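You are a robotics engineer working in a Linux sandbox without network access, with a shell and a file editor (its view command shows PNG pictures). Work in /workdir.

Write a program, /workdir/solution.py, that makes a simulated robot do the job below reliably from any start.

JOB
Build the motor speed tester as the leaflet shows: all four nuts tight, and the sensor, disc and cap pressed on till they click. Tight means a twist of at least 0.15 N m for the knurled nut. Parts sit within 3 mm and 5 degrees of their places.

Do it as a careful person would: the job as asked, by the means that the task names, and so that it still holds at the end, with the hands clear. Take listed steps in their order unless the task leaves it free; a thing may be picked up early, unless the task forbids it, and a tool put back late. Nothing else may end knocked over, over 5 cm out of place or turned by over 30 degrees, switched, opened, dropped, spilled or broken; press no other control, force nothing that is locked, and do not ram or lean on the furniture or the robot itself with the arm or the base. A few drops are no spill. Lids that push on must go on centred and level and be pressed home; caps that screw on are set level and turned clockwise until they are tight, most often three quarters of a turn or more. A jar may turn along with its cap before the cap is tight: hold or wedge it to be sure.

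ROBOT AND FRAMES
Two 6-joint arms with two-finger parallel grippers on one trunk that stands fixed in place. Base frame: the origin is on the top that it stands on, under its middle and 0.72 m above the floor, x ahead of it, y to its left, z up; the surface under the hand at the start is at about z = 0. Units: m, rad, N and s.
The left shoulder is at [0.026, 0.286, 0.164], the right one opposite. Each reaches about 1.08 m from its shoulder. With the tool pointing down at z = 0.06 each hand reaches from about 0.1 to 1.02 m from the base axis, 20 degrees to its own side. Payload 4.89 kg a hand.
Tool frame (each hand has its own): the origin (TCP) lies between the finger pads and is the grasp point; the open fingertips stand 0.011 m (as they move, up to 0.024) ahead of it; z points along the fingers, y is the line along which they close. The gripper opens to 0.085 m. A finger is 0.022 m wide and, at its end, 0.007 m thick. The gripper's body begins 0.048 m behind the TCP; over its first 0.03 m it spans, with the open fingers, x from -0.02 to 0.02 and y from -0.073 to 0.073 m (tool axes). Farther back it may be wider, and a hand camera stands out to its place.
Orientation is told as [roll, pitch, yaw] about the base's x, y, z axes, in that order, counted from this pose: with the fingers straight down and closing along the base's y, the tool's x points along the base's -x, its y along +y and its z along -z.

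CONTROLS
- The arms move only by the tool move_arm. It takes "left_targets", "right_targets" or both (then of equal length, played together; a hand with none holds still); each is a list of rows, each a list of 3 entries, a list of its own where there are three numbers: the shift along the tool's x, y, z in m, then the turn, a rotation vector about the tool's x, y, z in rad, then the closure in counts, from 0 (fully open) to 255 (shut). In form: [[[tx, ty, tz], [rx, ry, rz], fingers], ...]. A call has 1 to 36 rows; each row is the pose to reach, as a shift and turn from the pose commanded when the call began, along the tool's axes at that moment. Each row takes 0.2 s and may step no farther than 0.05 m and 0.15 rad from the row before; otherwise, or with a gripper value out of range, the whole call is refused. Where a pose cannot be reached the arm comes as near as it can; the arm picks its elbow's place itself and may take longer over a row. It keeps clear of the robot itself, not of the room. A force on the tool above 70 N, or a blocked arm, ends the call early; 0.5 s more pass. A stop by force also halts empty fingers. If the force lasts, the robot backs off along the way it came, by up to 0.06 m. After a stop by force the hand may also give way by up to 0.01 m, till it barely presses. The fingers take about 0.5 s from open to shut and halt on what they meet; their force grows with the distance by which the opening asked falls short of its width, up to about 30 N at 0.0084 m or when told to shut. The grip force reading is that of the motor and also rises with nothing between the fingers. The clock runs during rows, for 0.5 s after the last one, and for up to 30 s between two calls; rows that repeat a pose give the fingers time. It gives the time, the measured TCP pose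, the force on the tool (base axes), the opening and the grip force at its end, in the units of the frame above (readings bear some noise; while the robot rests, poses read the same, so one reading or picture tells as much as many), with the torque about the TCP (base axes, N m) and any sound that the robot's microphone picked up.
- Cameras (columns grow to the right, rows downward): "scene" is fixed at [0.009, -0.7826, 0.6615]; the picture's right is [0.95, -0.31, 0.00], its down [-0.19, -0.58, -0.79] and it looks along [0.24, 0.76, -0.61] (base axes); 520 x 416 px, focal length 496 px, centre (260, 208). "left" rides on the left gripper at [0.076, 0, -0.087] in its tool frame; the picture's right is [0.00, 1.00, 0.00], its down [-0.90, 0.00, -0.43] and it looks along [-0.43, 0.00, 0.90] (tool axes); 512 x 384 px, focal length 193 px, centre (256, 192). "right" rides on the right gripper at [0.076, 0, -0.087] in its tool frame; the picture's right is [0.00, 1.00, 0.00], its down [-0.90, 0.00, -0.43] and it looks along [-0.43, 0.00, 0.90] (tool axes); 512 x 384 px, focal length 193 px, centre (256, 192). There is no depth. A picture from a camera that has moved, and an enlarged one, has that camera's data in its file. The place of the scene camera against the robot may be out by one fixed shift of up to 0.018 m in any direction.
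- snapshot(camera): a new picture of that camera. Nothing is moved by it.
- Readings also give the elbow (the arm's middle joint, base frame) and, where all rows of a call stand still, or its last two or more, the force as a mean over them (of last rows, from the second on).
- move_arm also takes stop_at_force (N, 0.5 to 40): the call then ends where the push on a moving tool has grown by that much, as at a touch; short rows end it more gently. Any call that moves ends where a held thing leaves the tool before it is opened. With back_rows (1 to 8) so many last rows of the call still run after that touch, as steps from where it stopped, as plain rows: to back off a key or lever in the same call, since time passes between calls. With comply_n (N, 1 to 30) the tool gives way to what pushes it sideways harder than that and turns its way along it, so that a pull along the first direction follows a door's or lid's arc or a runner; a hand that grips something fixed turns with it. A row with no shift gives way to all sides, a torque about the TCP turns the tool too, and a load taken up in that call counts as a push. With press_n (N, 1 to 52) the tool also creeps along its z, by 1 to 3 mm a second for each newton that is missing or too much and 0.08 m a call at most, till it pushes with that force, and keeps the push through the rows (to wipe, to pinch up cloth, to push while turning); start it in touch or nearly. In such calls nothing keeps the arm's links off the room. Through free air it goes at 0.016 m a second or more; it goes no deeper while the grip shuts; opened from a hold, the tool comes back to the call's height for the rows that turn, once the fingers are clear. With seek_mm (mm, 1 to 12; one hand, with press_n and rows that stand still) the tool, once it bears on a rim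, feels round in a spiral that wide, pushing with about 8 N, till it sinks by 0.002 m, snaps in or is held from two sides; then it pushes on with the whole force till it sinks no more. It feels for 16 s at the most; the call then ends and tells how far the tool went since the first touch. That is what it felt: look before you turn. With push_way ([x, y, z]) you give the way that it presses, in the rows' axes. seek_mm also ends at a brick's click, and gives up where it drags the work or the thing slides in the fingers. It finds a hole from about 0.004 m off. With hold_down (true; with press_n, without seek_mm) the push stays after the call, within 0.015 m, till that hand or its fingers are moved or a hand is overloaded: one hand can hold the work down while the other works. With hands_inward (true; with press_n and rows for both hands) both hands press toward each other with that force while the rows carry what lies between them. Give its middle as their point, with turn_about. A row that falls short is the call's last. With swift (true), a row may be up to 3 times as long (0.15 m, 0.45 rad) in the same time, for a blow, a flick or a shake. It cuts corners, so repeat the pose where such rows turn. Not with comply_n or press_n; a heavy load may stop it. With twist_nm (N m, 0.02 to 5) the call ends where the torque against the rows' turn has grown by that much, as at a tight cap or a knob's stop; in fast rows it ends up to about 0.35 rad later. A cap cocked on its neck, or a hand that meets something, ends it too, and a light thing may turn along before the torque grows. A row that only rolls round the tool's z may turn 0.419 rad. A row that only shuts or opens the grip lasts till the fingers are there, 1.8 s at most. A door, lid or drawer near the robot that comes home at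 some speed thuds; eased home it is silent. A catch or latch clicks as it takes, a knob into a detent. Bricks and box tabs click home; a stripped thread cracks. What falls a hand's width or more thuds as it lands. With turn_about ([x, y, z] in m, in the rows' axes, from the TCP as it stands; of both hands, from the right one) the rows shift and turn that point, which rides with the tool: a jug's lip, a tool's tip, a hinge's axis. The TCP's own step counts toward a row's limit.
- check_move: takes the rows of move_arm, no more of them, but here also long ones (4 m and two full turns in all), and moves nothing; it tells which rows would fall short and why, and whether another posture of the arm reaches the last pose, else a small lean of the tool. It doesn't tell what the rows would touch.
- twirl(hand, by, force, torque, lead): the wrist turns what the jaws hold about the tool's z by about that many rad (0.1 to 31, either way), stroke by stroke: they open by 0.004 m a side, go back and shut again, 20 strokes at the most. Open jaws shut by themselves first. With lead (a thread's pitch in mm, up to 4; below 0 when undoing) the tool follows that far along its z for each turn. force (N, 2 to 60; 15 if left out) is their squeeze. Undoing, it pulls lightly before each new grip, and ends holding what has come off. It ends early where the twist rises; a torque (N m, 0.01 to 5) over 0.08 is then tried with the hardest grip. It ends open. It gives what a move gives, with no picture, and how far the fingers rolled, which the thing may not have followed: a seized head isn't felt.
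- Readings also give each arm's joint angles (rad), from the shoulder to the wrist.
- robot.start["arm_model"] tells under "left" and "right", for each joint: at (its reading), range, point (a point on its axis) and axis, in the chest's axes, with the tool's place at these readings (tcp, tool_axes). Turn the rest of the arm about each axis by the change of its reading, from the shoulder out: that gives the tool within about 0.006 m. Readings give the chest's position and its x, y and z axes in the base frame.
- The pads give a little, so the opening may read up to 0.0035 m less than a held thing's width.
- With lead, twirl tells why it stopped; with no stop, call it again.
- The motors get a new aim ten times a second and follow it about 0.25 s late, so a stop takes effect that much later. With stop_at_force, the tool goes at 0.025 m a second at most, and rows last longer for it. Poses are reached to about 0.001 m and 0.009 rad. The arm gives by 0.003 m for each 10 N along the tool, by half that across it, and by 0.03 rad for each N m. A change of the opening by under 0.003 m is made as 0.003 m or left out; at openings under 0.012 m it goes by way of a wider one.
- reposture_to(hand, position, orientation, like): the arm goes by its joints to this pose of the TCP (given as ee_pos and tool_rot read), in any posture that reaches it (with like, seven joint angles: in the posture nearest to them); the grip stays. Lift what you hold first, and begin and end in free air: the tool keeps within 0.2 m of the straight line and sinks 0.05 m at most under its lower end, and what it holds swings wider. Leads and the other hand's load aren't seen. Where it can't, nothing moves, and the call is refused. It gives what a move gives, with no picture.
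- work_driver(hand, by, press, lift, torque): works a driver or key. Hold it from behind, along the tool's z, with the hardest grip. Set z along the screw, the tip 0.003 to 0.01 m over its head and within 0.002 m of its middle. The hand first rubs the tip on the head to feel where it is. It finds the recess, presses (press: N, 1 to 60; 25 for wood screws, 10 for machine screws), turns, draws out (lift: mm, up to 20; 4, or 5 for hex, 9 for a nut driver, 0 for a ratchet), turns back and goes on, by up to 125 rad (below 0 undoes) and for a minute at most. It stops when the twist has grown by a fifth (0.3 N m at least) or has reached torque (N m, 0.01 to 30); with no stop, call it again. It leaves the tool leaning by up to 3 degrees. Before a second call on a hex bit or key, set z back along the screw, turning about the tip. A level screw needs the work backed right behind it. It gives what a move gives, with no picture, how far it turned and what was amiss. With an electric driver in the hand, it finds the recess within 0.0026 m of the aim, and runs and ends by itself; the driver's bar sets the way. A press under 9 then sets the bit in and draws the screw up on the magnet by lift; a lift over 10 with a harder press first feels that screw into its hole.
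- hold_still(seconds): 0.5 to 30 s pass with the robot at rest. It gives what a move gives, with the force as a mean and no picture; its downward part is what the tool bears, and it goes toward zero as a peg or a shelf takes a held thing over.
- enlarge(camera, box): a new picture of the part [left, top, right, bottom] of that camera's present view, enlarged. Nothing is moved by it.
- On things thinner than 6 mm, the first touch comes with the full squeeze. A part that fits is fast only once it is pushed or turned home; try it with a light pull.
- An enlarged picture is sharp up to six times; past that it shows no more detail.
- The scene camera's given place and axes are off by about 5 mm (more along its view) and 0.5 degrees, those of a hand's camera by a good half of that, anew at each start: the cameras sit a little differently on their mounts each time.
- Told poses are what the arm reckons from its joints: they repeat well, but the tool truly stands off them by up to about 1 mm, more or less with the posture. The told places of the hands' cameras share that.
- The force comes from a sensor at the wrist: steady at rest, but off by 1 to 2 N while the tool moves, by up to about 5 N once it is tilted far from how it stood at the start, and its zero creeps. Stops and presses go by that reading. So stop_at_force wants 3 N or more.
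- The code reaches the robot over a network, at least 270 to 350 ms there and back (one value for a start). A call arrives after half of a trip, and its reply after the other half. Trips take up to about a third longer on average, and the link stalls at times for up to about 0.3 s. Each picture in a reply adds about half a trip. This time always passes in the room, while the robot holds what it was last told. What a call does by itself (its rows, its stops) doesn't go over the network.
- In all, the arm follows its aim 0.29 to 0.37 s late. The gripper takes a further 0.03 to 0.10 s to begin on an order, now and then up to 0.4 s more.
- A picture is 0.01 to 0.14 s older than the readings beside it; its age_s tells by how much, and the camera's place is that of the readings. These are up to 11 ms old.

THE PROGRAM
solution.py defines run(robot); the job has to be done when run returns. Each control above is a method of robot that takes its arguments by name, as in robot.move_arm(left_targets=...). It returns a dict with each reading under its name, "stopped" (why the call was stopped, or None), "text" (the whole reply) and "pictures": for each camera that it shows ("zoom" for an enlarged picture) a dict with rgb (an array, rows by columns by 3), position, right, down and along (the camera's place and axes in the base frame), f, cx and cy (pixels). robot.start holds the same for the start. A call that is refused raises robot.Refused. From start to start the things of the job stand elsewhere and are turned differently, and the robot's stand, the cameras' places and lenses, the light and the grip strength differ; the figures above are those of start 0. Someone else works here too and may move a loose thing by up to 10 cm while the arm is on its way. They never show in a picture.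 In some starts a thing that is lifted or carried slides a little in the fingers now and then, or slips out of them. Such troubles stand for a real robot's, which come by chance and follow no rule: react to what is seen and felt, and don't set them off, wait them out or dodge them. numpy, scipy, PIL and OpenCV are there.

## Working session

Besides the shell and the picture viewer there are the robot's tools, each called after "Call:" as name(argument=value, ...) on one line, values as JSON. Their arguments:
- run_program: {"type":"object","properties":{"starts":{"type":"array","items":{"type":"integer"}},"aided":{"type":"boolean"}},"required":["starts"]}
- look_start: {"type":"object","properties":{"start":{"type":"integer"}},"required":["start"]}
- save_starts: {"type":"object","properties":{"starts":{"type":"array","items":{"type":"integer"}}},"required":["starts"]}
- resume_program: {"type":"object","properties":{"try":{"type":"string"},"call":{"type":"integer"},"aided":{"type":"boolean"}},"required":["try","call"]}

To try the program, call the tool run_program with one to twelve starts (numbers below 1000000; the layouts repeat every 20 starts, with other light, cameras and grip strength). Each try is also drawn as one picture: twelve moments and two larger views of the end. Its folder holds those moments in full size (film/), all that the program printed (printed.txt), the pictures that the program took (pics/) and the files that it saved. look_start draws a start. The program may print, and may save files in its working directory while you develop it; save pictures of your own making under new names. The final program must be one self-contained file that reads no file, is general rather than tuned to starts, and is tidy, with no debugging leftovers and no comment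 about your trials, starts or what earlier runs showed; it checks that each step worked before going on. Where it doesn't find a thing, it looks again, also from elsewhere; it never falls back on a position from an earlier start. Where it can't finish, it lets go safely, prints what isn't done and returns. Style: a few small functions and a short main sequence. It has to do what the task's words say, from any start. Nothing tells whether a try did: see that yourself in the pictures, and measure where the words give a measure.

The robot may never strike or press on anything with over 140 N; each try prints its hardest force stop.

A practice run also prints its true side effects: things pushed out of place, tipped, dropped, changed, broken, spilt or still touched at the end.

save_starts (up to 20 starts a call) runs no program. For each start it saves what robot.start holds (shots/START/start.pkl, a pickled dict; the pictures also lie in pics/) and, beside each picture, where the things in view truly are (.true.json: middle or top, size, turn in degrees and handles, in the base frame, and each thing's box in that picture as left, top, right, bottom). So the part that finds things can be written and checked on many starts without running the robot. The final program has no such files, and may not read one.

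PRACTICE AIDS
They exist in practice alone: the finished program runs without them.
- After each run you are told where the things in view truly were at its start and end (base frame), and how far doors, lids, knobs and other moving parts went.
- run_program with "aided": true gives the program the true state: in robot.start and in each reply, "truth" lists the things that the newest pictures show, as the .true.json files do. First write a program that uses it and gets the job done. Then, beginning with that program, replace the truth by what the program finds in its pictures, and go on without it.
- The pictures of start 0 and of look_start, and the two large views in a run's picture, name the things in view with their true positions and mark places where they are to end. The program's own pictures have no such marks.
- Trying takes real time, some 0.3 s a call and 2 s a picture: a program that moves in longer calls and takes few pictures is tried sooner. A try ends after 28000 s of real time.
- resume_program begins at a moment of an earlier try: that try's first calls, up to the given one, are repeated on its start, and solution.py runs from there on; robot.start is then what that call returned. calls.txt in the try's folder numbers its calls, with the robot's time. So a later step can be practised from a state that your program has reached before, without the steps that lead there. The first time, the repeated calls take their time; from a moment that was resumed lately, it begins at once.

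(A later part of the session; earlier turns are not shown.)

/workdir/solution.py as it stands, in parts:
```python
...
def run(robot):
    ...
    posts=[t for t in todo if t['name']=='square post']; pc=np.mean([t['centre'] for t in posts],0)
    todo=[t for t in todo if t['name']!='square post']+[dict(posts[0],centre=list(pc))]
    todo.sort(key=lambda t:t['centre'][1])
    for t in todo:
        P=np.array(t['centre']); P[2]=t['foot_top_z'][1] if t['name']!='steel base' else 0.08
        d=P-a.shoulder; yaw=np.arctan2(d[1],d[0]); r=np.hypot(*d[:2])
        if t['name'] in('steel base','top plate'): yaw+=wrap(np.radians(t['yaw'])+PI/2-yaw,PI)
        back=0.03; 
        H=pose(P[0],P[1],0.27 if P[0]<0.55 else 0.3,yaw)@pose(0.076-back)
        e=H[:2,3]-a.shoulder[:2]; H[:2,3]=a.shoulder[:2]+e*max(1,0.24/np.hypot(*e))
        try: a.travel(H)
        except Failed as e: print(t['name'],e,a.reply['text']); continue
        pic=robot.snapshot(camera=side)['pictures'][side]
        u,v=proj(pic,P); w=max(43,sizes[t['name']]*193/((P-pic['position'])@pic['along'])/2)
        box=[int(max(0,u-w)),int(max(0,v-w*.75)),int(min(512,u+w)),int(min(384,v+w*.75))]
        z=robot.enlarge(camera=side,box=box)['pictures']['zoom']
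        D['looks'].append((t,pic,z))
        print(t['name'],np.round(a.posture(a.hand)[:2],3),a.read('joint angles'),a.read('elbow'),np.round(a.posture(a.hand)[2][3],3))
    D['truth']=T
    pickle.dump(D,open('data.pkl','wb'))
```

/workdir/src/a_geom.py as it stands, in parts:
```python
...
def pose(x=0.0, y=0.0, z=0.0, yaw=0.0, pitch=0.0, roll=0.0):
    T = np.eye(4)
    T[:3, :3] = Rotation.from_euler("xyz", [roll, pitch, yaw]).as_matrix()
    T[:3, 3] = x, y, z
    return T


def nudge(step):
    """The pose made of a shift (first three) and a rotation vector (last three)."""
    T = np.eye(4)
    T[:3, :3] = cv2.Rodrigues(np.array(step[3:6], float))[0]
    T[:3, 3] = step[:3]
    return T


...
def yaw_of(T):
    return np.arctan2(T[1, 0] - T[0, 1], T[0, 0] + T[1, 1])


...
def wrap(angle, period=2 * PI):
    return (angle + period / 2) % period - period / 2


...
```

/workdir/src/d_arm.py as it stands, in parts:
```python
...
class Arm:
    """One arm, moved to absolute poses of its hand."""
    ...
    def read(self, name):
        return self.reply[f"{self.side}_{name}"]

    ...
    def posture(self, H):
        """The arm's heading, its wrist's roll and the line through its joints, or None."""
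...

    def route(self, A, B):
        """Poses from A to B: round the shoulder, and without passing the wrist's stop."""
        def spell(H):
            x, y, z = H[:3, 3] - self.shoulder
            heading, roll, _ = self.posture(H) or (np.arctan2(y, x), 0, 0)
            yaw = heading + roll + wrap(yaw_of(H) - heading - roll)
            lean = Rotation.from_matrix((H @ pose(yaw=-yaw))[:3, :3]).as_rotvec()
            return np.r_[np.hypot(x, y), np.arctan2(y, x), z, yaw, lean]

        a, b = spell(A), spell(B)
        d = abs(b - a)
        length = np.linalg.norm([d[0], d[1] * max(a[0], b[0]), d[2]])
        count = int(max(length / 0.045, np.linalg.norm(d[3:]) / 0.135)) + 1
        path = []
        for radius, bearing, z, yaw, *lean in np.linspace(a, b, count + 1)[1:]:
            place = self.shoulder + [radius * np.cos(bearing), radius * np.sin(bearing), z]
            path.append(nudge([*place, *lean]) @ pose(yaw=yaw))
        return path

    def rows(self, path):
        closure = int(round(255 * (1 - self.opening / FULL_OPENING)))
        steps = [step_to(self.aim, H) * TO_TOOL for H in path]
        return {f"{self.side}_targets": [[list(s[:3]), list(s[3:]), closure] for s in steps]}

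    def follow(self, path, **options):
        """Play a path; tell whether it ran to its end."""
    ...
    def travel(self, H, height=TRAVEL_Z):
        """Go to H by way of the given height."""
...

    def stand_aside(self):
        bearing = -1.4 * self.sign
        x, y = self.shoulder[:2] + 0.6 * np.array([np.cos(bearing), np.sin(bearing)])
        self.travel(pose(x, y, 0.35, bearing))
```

View /workdir/pics/g.png

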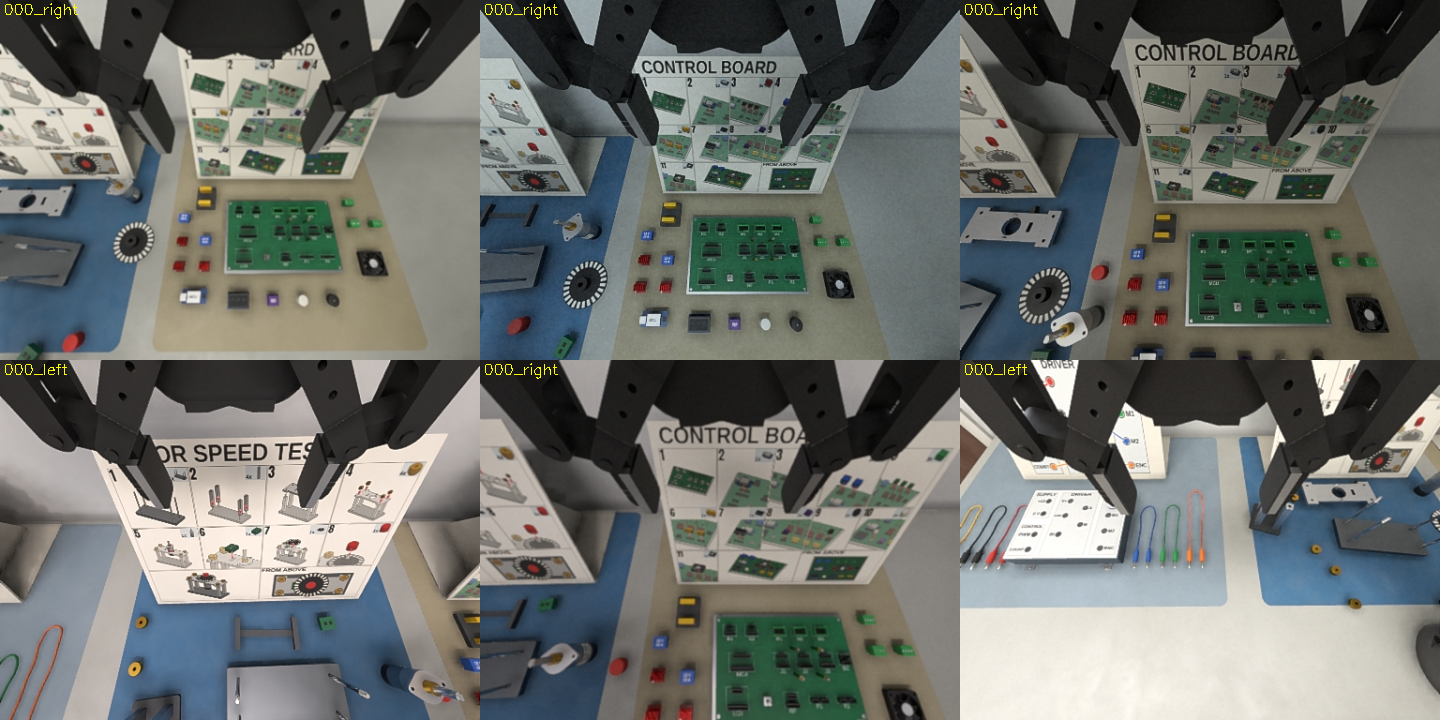

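```bash
cd /workdir; cat > dev.py <<'E'


# ---------------------------------------------------------------- development only
import pickle as _pk, time as _time, traceback as _tb
class _Logged:
    def __init__(s, robot):
        s._r=robot; s.start=robot.start; s.Refused=robot.Refused; s._n=0; s._f=open('log.txt','w'); s.pics=[]; s.truth=robot.start.get('truth')
    def note(s,*a):
        print('##',*a,file=s._f,flush=True)
    def __getattr__(s,name):
        fn=getattr(s._r,name)
        def call(**kw):
            s._n+=1
            short={k:(f'{len(v)} rows last {np.round(v[-1][0],4).tolist()} {np.round(v[-1][1],3).tolist()} {v[-1][2]}' if k.endswith('targets') else v) for k,v in kw.items()}
            print(f'[{s._n}] {name} {short} cpu={_time.process_time():.1f}',file=s._f)
            try: r=fn(**kw)
            except Exception as e:
                print('   EXC',e,file=s._f,flush=True); raise
            skip=('joint angles','elbow','chest')
            print('    '+' | '.join(l for l in r['text'].split('\n') if l and not any(k in l for k in skip)),file=s._f,flush=True)
            for k,p in r.get('pictures',{}).items():
                q={a:b for a,b in p.items()}; q['rgb']=cv2.imencode('.png',p['rgb'])[1]; q['n']=s._n; q['kind']=k; q['truth']=r.get('truth'); q['hand']=getattr(s,'last',None)
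                with open('pics.pkl','ab') as f: _pk.dump(q,f)
            if 'left_ee_pos' in r: s.last={k:v for k,v in r.items() if k.startswith(('left_','right_'))}
            if r.get('truth'): s.truth=r['truth']
            return r
        return call
_run=run
def run(robot):
    _run(_Logged(robot))
E
cat > main.py <<'E'

def run(robot):
    side='left' if robot.start['left_ee_pos'][1]<0.2 else 'right'
    a=Arm(robot,side)
    bearing=-1.4*a.sign
    x, y = a.shoulder[:2] + 0.6 * np.array([np.cos(bearing), np.sin(bearing)])
    path=a.route(a.aim,pose(x,y,0.35,bearing))
    for i in range(0,len(path),4):
        ok=a.follow(path[i:i+4],stop_at_force=8)
        if not ok: break
    print(i,ok,a.reply['text'])
    robot.snapshot(camera=side)
E
cat src/a_geom.py src/d_arm.py main.py dev.py > solution.py
```

```text
(no output)
```

Call:
run_program(starts=[41,45,48], aided=true)

```text
start 41: the program ran to its end; ended at 66 s after 9 calls; force stops 0; side effects: none; picture: runs/012_start41/film.png
truly, at the start (base frame, m): steel base middle [0.265, 0.457, 0.06], turned -16.0 degrees; square post middle [0.383, 0.703, 0.053], turned -121.0 degrees; square post middle [0.42, 0.68, 0.053], turned -121.0 degrees; square post middle [0.36, 0.665, 0.053], turned -121.0 degrees; square post middle [0.397, 0.642, 0.053], turned -121.0 degrees; top plate middle [0.474, 0.412, 0.019], turned 87.0 degrees; test motor middle [0.315, 0.205, 0.059], turned -12.0 degrees; speed sensor middle [0.261, 0.275, 0.01], turned 178.0 degrees; striped disc middle [0.349, 0.309, 0.009], turned -91.0 degrees; shaft cap middle [0.387, 0.209, 0.01], turned -166.0 degrees; knurled nut middle [0.19, 0.669, 0.007], turned -8.0 degrees; knurled nut middle [0.215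, 0.766, 0.007], turned 110.0 degrees; knurled nut middle [0.218, 0.602, 0.007], turned 34.0 degrees; knurled nut middle [0.309, 0.564, 0.007], turned -15.0 degrees; relay middle [0.367, 0.084, 0.013], turned -90.0 degrees; fuse middle [0.455, 0.092, 0.016], turned -90.0 degrees
truly, at the end (base frame, m): steel base middle [0.265, 0.457, 0.06], turned -16.0 degrees; square post middle [0.383, 0.703, 0.053], turned -121.0 degrees; square post middle [0.42, 0.68, 0.053], turned -121.0 degrees; square post middle [0.36, 0.665, 0.053], turned -121.0 degrees; square post middle [0.397, 0.642, 0.053], turned -121.0 degrees; top plate middle [0.474, 0.412, 0.019], turned 87.0 degrees; test motor middle [0.315, 0.205, 0.059], turned -12.0 degrees; speed sensor middle [0.261, 0.275, 0.01], turned 178.0 degrees; striped disc middle [0.349, 0.309, 0.009], turned -91.0 degrees; shaft cap middle [0.387, 0.209, 0.01], turned -166.0 degrees; knurled nut middle [0.19, 0.669, 0.007], turned -8.0 degrees; knurled nut middle [0.215, 0.766, 0.007], turned 110.0 degrees; knurled nut middle [0.218, 0.602, 0.007], turned 34.0 degrees; knurled nut middle [0.309, 0.564, 0.007], turned -15.0 degrees; speed tester leaflet middle [0.639, 0.564, 0.133], turned -90.0 degrees; plate rest middle [0.486, 0.442, 0.006], turned -82.0 degrees
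28 False time: 64.9
left_ee_pos: [0.4227, 0.5195, 0.3073]
left_tool_rot: [-0.002, 0.0, 0.0]
left_force: [-0.1, -0.1, -0.1]
left_wrist_torque: [0.0, -0.01, 0.0]
left_opening: 0.0852
left_grip_force: 0.1
left_joint angles: [-0.632, -0.335, 0.0, 1.946, 1.609, 1.571, -0.632]
left_elbow: [-0.049, 0.3319, 0.5649]
right_ee_pos: [0.1847, -1.0053, 0.3495]
right_tool_rot: [-0.002, -0.007, -1.377]
right_force: [-0.3, 1.3, 0.6]
right_wrist_torque: [-0.15, -0.02, -0.04]
right_opening: 0.0852
right_grip_force: 0.1
right_joint angles: [-1.587, 0.213, 0.0, 1.33, 1.55, 1.571, -0.209]
right_elbow: [0.0659, -0.5101, 0.579]
right joints allow a turn about the tool's z of: [3.142, -2.793]
chest position: [-0.0001, -0.0, 0.164]
chest axes: [[1.0, 0.0, 0.0], [0.0, 1.0, 0.0], [0.0, 0.0, 1.0]]
stopped in row 4 (right hand): the force on the tool changed by as much as was asked; the commanded pose now lies on the row's line, as far along as the tool got

start 45: the program ran to its end; ended at 16 s after 3 calls; force stops 0; side effects: none; picture: runs/012_start45/film.png
truly, at the start (base frame, m): steel base middle [0.331, 0.467, 0.06], turned -96.0 degrees; square post middle [0.373, 0.762, 0.053], turned -108.0 degrees; square post middle [0.415, 0.748, 0.053], turned -108.0 degrees; square post middle [0.36, 0.72, 0.053], turned -108.0 degrees; square post middle [0.402, 0.706, 0.053], turned -108.0 degrees; top plate middle [0.461, 0.528, 0.019], turned 90.0 degrees; test motor middle [0.477, 0.275, 0.059], turned -148.0 degrees; speed sensor middle [0.172, 0.385, 0.01], turned 153.0 degrees; striped disc middle [0.368, 0.253, 0.009], turned 84.0 degrees; shaft cap middle [0.19, 0.316, 0.01], turned -67.0 degrees; knurled nut middle [0.173, 0.584, 0.007], turned -107.0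 degrees; knurled nut middle [0.451, 0.648, 0.007], turned -157.0 degrees; knurled nut middle [0.297, 0.632, 0.007], turned 56.0 degrees; knurled nut middle [0.245, 0.601, 0.007], turned 38.0 degrees; control board leaflet middle [0.626, -0.09, 0.133], turned -90.0 degrees; fuse middle [0.491, 0.092, 0.016], turned -90.0 degrees
truly, at the end (base frame, m): steel base middle [0.331, 0.467, 0.06], turned -96.0 degrees; square post middle [0.373, 0.762, 0.053], turned -108.0 degrees; square post middle [0.415, 0.748, 0.053], turned -108.0 degrees; square post middle [0.36, 0.72, 0.053], turned -108.0 degrees; square post middle [0.402, 0.706, 0.053], turned -108.0 degrees; top plate middle [0.461, 0.528, 0.019], turned 90.0 degrees; test motor middle [0.477, 0.275, 0.059], turned -148.0 degrees; speed sensor middle [0.172, 0.385, 0.01], turned 153.0 degrees; striped disc middle [0.368, 0.253, 0.009], turned 84.0 degrees; shaft cap middle [0.19, 0.316, 0.01], turned -67.0 degrees; knurled nut middle [0.173, 0.584, 0.007], turned -107.0 degrees; knurled nut middle [0.451, 0.648, 0.007], turned -157.0 degrees; knurled nut middle [0.297, 0.632, 0.007], turned 56.0 degrees; knurled nut middle [0.245, 0.601, 0.007], turned 38.0 degrees; control board leaflet middle [0.626, -0.09, 0.133], turned -90.0 degrees; plate rest middle [0.48, 0.502, 0.006], turned -84.0 degrees
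4 False time: 14.9
left_ee_pos: [0.326, 0.5074, 0.2954]
left_tool_rot: [0.0, 0.0, 0.0]
left_force: [0.1, -0.2, 0.1]
left_wrist_torque: [0.03, 0.02, 0.0]
left_opening: 0.0851
left_grip_force: 0.1
left_joint angles: [-0.817, -0.614, 0.0, 2.119, 1.504, 1.571, -0.817]
left_elbow: [-0.103, 0.236, 0.511]
right_ee_pos: [0.695, -0.2225, 0.3158]
right_tool_rot: [0.002, -0.005, -0.29]
right_force: [0.3, -1.2, 0.4]
right_wrist_torque: [0.16, 0.02, 0.01]
right_opening: 0.0851
right_grip_force: 0.0
right_joint angles: [0.099, 0.38, 0.0, 1.194, 1.581, 1.573, 0.387]
right_elbow: [0.2161, -0.397, 0.5589]
right joints allow a turn about the tool's z of: [2.618, -3.316]
chest position: [0.0, -0.0, 0.164]
chest axes: [[1.0, 0.0, 0.0], [0.0, 1.0, 0.0], [0.0, 0.0, 1.0]]
stopped in row 4 (right hand): the force on the tool changed by as much as was asked; the commanded pose now lies on the row's line, as far along as the tool got

start 48: the program ran to its end; ended at 15 s after 3 calls; force stops 0; side effects: none; picture: runs/012_start48/film.png
truly, at the start (base frame, m): steel base middle [0.376, -0.126, 0.06], turned -88.0 degrees; square post middle [0.308, 0.11, 0.053], turned -83.0 degrees; square post middle [0.351, 0.115, 0.053], turned -83.0 degrees; square post middle [0.313, 0.066, 0.053], turned -83.0 degrees; square post middle [0.356, 0.071, 0.053], turned -83.0 degrees; top plate middle [0.194, -0.105, 0.008], turned 57.0 degrees; test motor middle [0.402, -0.321, 0.059], turned -174.0 degrees; speed sensor middle [0.487, -0.218, 0.01], turned -172.0 degrees; striped disc middle [0.221, -0.338, 0.009], turned 44.0 degrees; shaft cap middle [0.381, -0.388, 0.01], turned -141.0 degrees; knurled nut middle [0.414, 0.14, 0.007], turned -161.0 degrees; knurled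 nut middle [0.49, 0.146, 0.007], turned -82.0 degrees; knurled nut middle [0.321, 0.018, 0.007], turned -94.0 degrees; knurled nut middle [0.171, 0.038, 0.007], turned -109.0 degrees; speed tester leaflet middle [0.626, -0.086, 0.133], turned -89.0 degrees; plate rest middle [0.47, -0.1, 0.006], turned -90.0 degrees
truly, at the end (base frame, m): steel base middle [0.376, -0.126, 0.06], turned -88.0 degrees; square post middle [0.308, 0.11, 0.053], turned -83.0 degrees; square post middle [0.351, 0.115, 0.053], turned -83.0 degrees; square post middle [0.313, 0.066, 0.053], turned -83.0 degrees; square post middle [0.356, 0.071, 0.053], turned -83.0 degrees; top plate middle [0.194, -0.105, 0.008], turned 57.0 degrees; test motor middle [0.402, -0.321, 0.059], turned -174.0 degrees; speed sensor middle [0.487, -0.218, 0.01], turned -172.0 degrees; striped disc middle [0.221, -0.338, 0.009], turned 44.0 degrees; shaft cap middle [0.381, -0.388, 0.01], turned -141.0 degrees; knurled nut middle [0.414, 0.14, 0.007], turned -161.0 degrees; knurled nut middle [0.49, 0.146, 0.007], turned -82.0 degrees; knurled nut middle [0.321, 0.018, 0.007], turned -94.0 degrees; knurled nut middle [0.171, 0.038, 0.007], turned -109.0 degrees; relay middle [0.419, -0.462, 0.013], turned -90.0 degrees; fuse middle [0.455, -0.508, 0.016], turned -90.0 degrees
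4 False time: 14.8
left_ee_pos: [0.6944, 0.24, 0.3194]
left_tool_rot: [0.003, -0.005, 0.298]
left_force: [-0.4, -0.1, 0.8]
left_wrist_torque: [0.02, -0.04, -0.01]
left_opening: 0.0851
left_grip_force: 0.1
left_joint angles: [0.073, 0.368, 0.0, 1.201, 1.573, 1.574, 0.372]
left_elbow: [0.212, 0.4021, 0.561]
right_ee_pos: [0.4306, -0.4381, 0.3834]
right_tool_rot: [0.0, 0.0, 0.0]
right_force: [0.1, 0.4, -0.1]
right_wrist_torque: [-0.05, 0.01, 0.0]
right_opening: 0.0851
right_grip_force: 0.1
right_joint angles: [-0.419, -0.34, 0.0, 1.756, 1.415, 1.571, -0.419]
right_elbow: [-0.0669, -0.3561, 0.5648]
left joints allow a turn about the tool's z of: [3.316, -2.618]
chest position: [0.0001, -0.0, 0.1639]
chest axes: [[1.0, 0.0001, 0.0], [-0.0001, 1.0, 0.0], [0.0, 0.0, 1.0]]
stopped in row 4 (left hand): the force on the tool changed by as much as was asked; the commanded pose now lies on the row's line, as far along as the tool got
```

```bash
cd /workdir
python3 - <<'E'
s=open('src/d_arm.py').read()
a=s.index('    def route(');b=s.index('    def rows(')
s=s[:a]+'''    def route(self, A, B):
        """Poses from A to B: straight, but wide of the shoulder and of the wrist's stop."""
        def spell(H):
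            x, y, z = H[:3, 3] - self.shoulder
            heading, roll, _ = self.posture(H) or (np.arctan2(y, x), 0, 0)
            yaw = heading + roll + wrap(yaw_of(H) - heading - roll)
            lean = Rotation.from_matrix((H @ pose(yaw=-yaw))[:3, :3]).as_rotvec()
            return np.r_[x, y, z, lean, yaw]

        line = np.linspace(spell(A), spell(B), 400)
        radius = np.hypot(line[:, 0], line[:, 1])
        line[:, :2] *= np.maximum(1, min(radius[0], radius[-1], 0.3) / radius)[:, None]
        steps = np.diff(line, axis=0)
        cost = np.maximum(np.linalg.norm(steps[:, :3], axis=1) / 0.044,
                          np.linalg.norm(steps[:, 3:], axis=1) / 0.13).cumsum()
        marks = np.linspace(0, cost[-1], int(cost[-1]) + 2)[1:]
        return [pose(*self.shoulder) @ nudge(p) @ pose(yaw=p[6])
                for p in line[1 + np.searchsorted(cost, marks)]]

'''+s[b:]
a=s.index('    def stand_aside')
s=s[:a]+'''    def stand_aside(self):
        """Draw the hand in and swing it out to the arm's own side."""
        x, y = self.aim[:2, 3] - self.shoulder[:2]
        for bearing, yaw in (np.arctan2(y, x), 0), (-1.4 * self.sign,) * 2:
            self.travel(pose(*self.shoulder[:2], 0.35, bearing) @ pose(0.42, yaw=yaw - bearing))
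'''
open('src/d_arm.py','w').write(s)
E
cp runs/011_start40/solution.py /tmp/old.py; python3 - <<'E'
s=open('/tmp/old.py').read(); s=s[s.index('import pickle'):]
s=s.replace("""        print(t['name'],np.round(a.posture(a.hand)[:2],3),a.read('joint angles'),a.read('elbow'),np.round(a.posture(a.hand)[2][3],3))\n""","")
s=s.replace("H=pose(P[0],P[1],0.27 if P[0]<0.55 else 0.3,yaw)@pose(0.076-back)","H=pose(P[0],P[1],0.27 if P[0]<0.55 else 0.3,yaw)@pose(0.076-back); H[0,3]=min(H[0,3],0.58)")
open('/workdir/main.py','w').write('\n'+s)
E
cat src/a_geom.py src/d_arm.py main.py dev.py > solution.py
```

```text
(no output)
```

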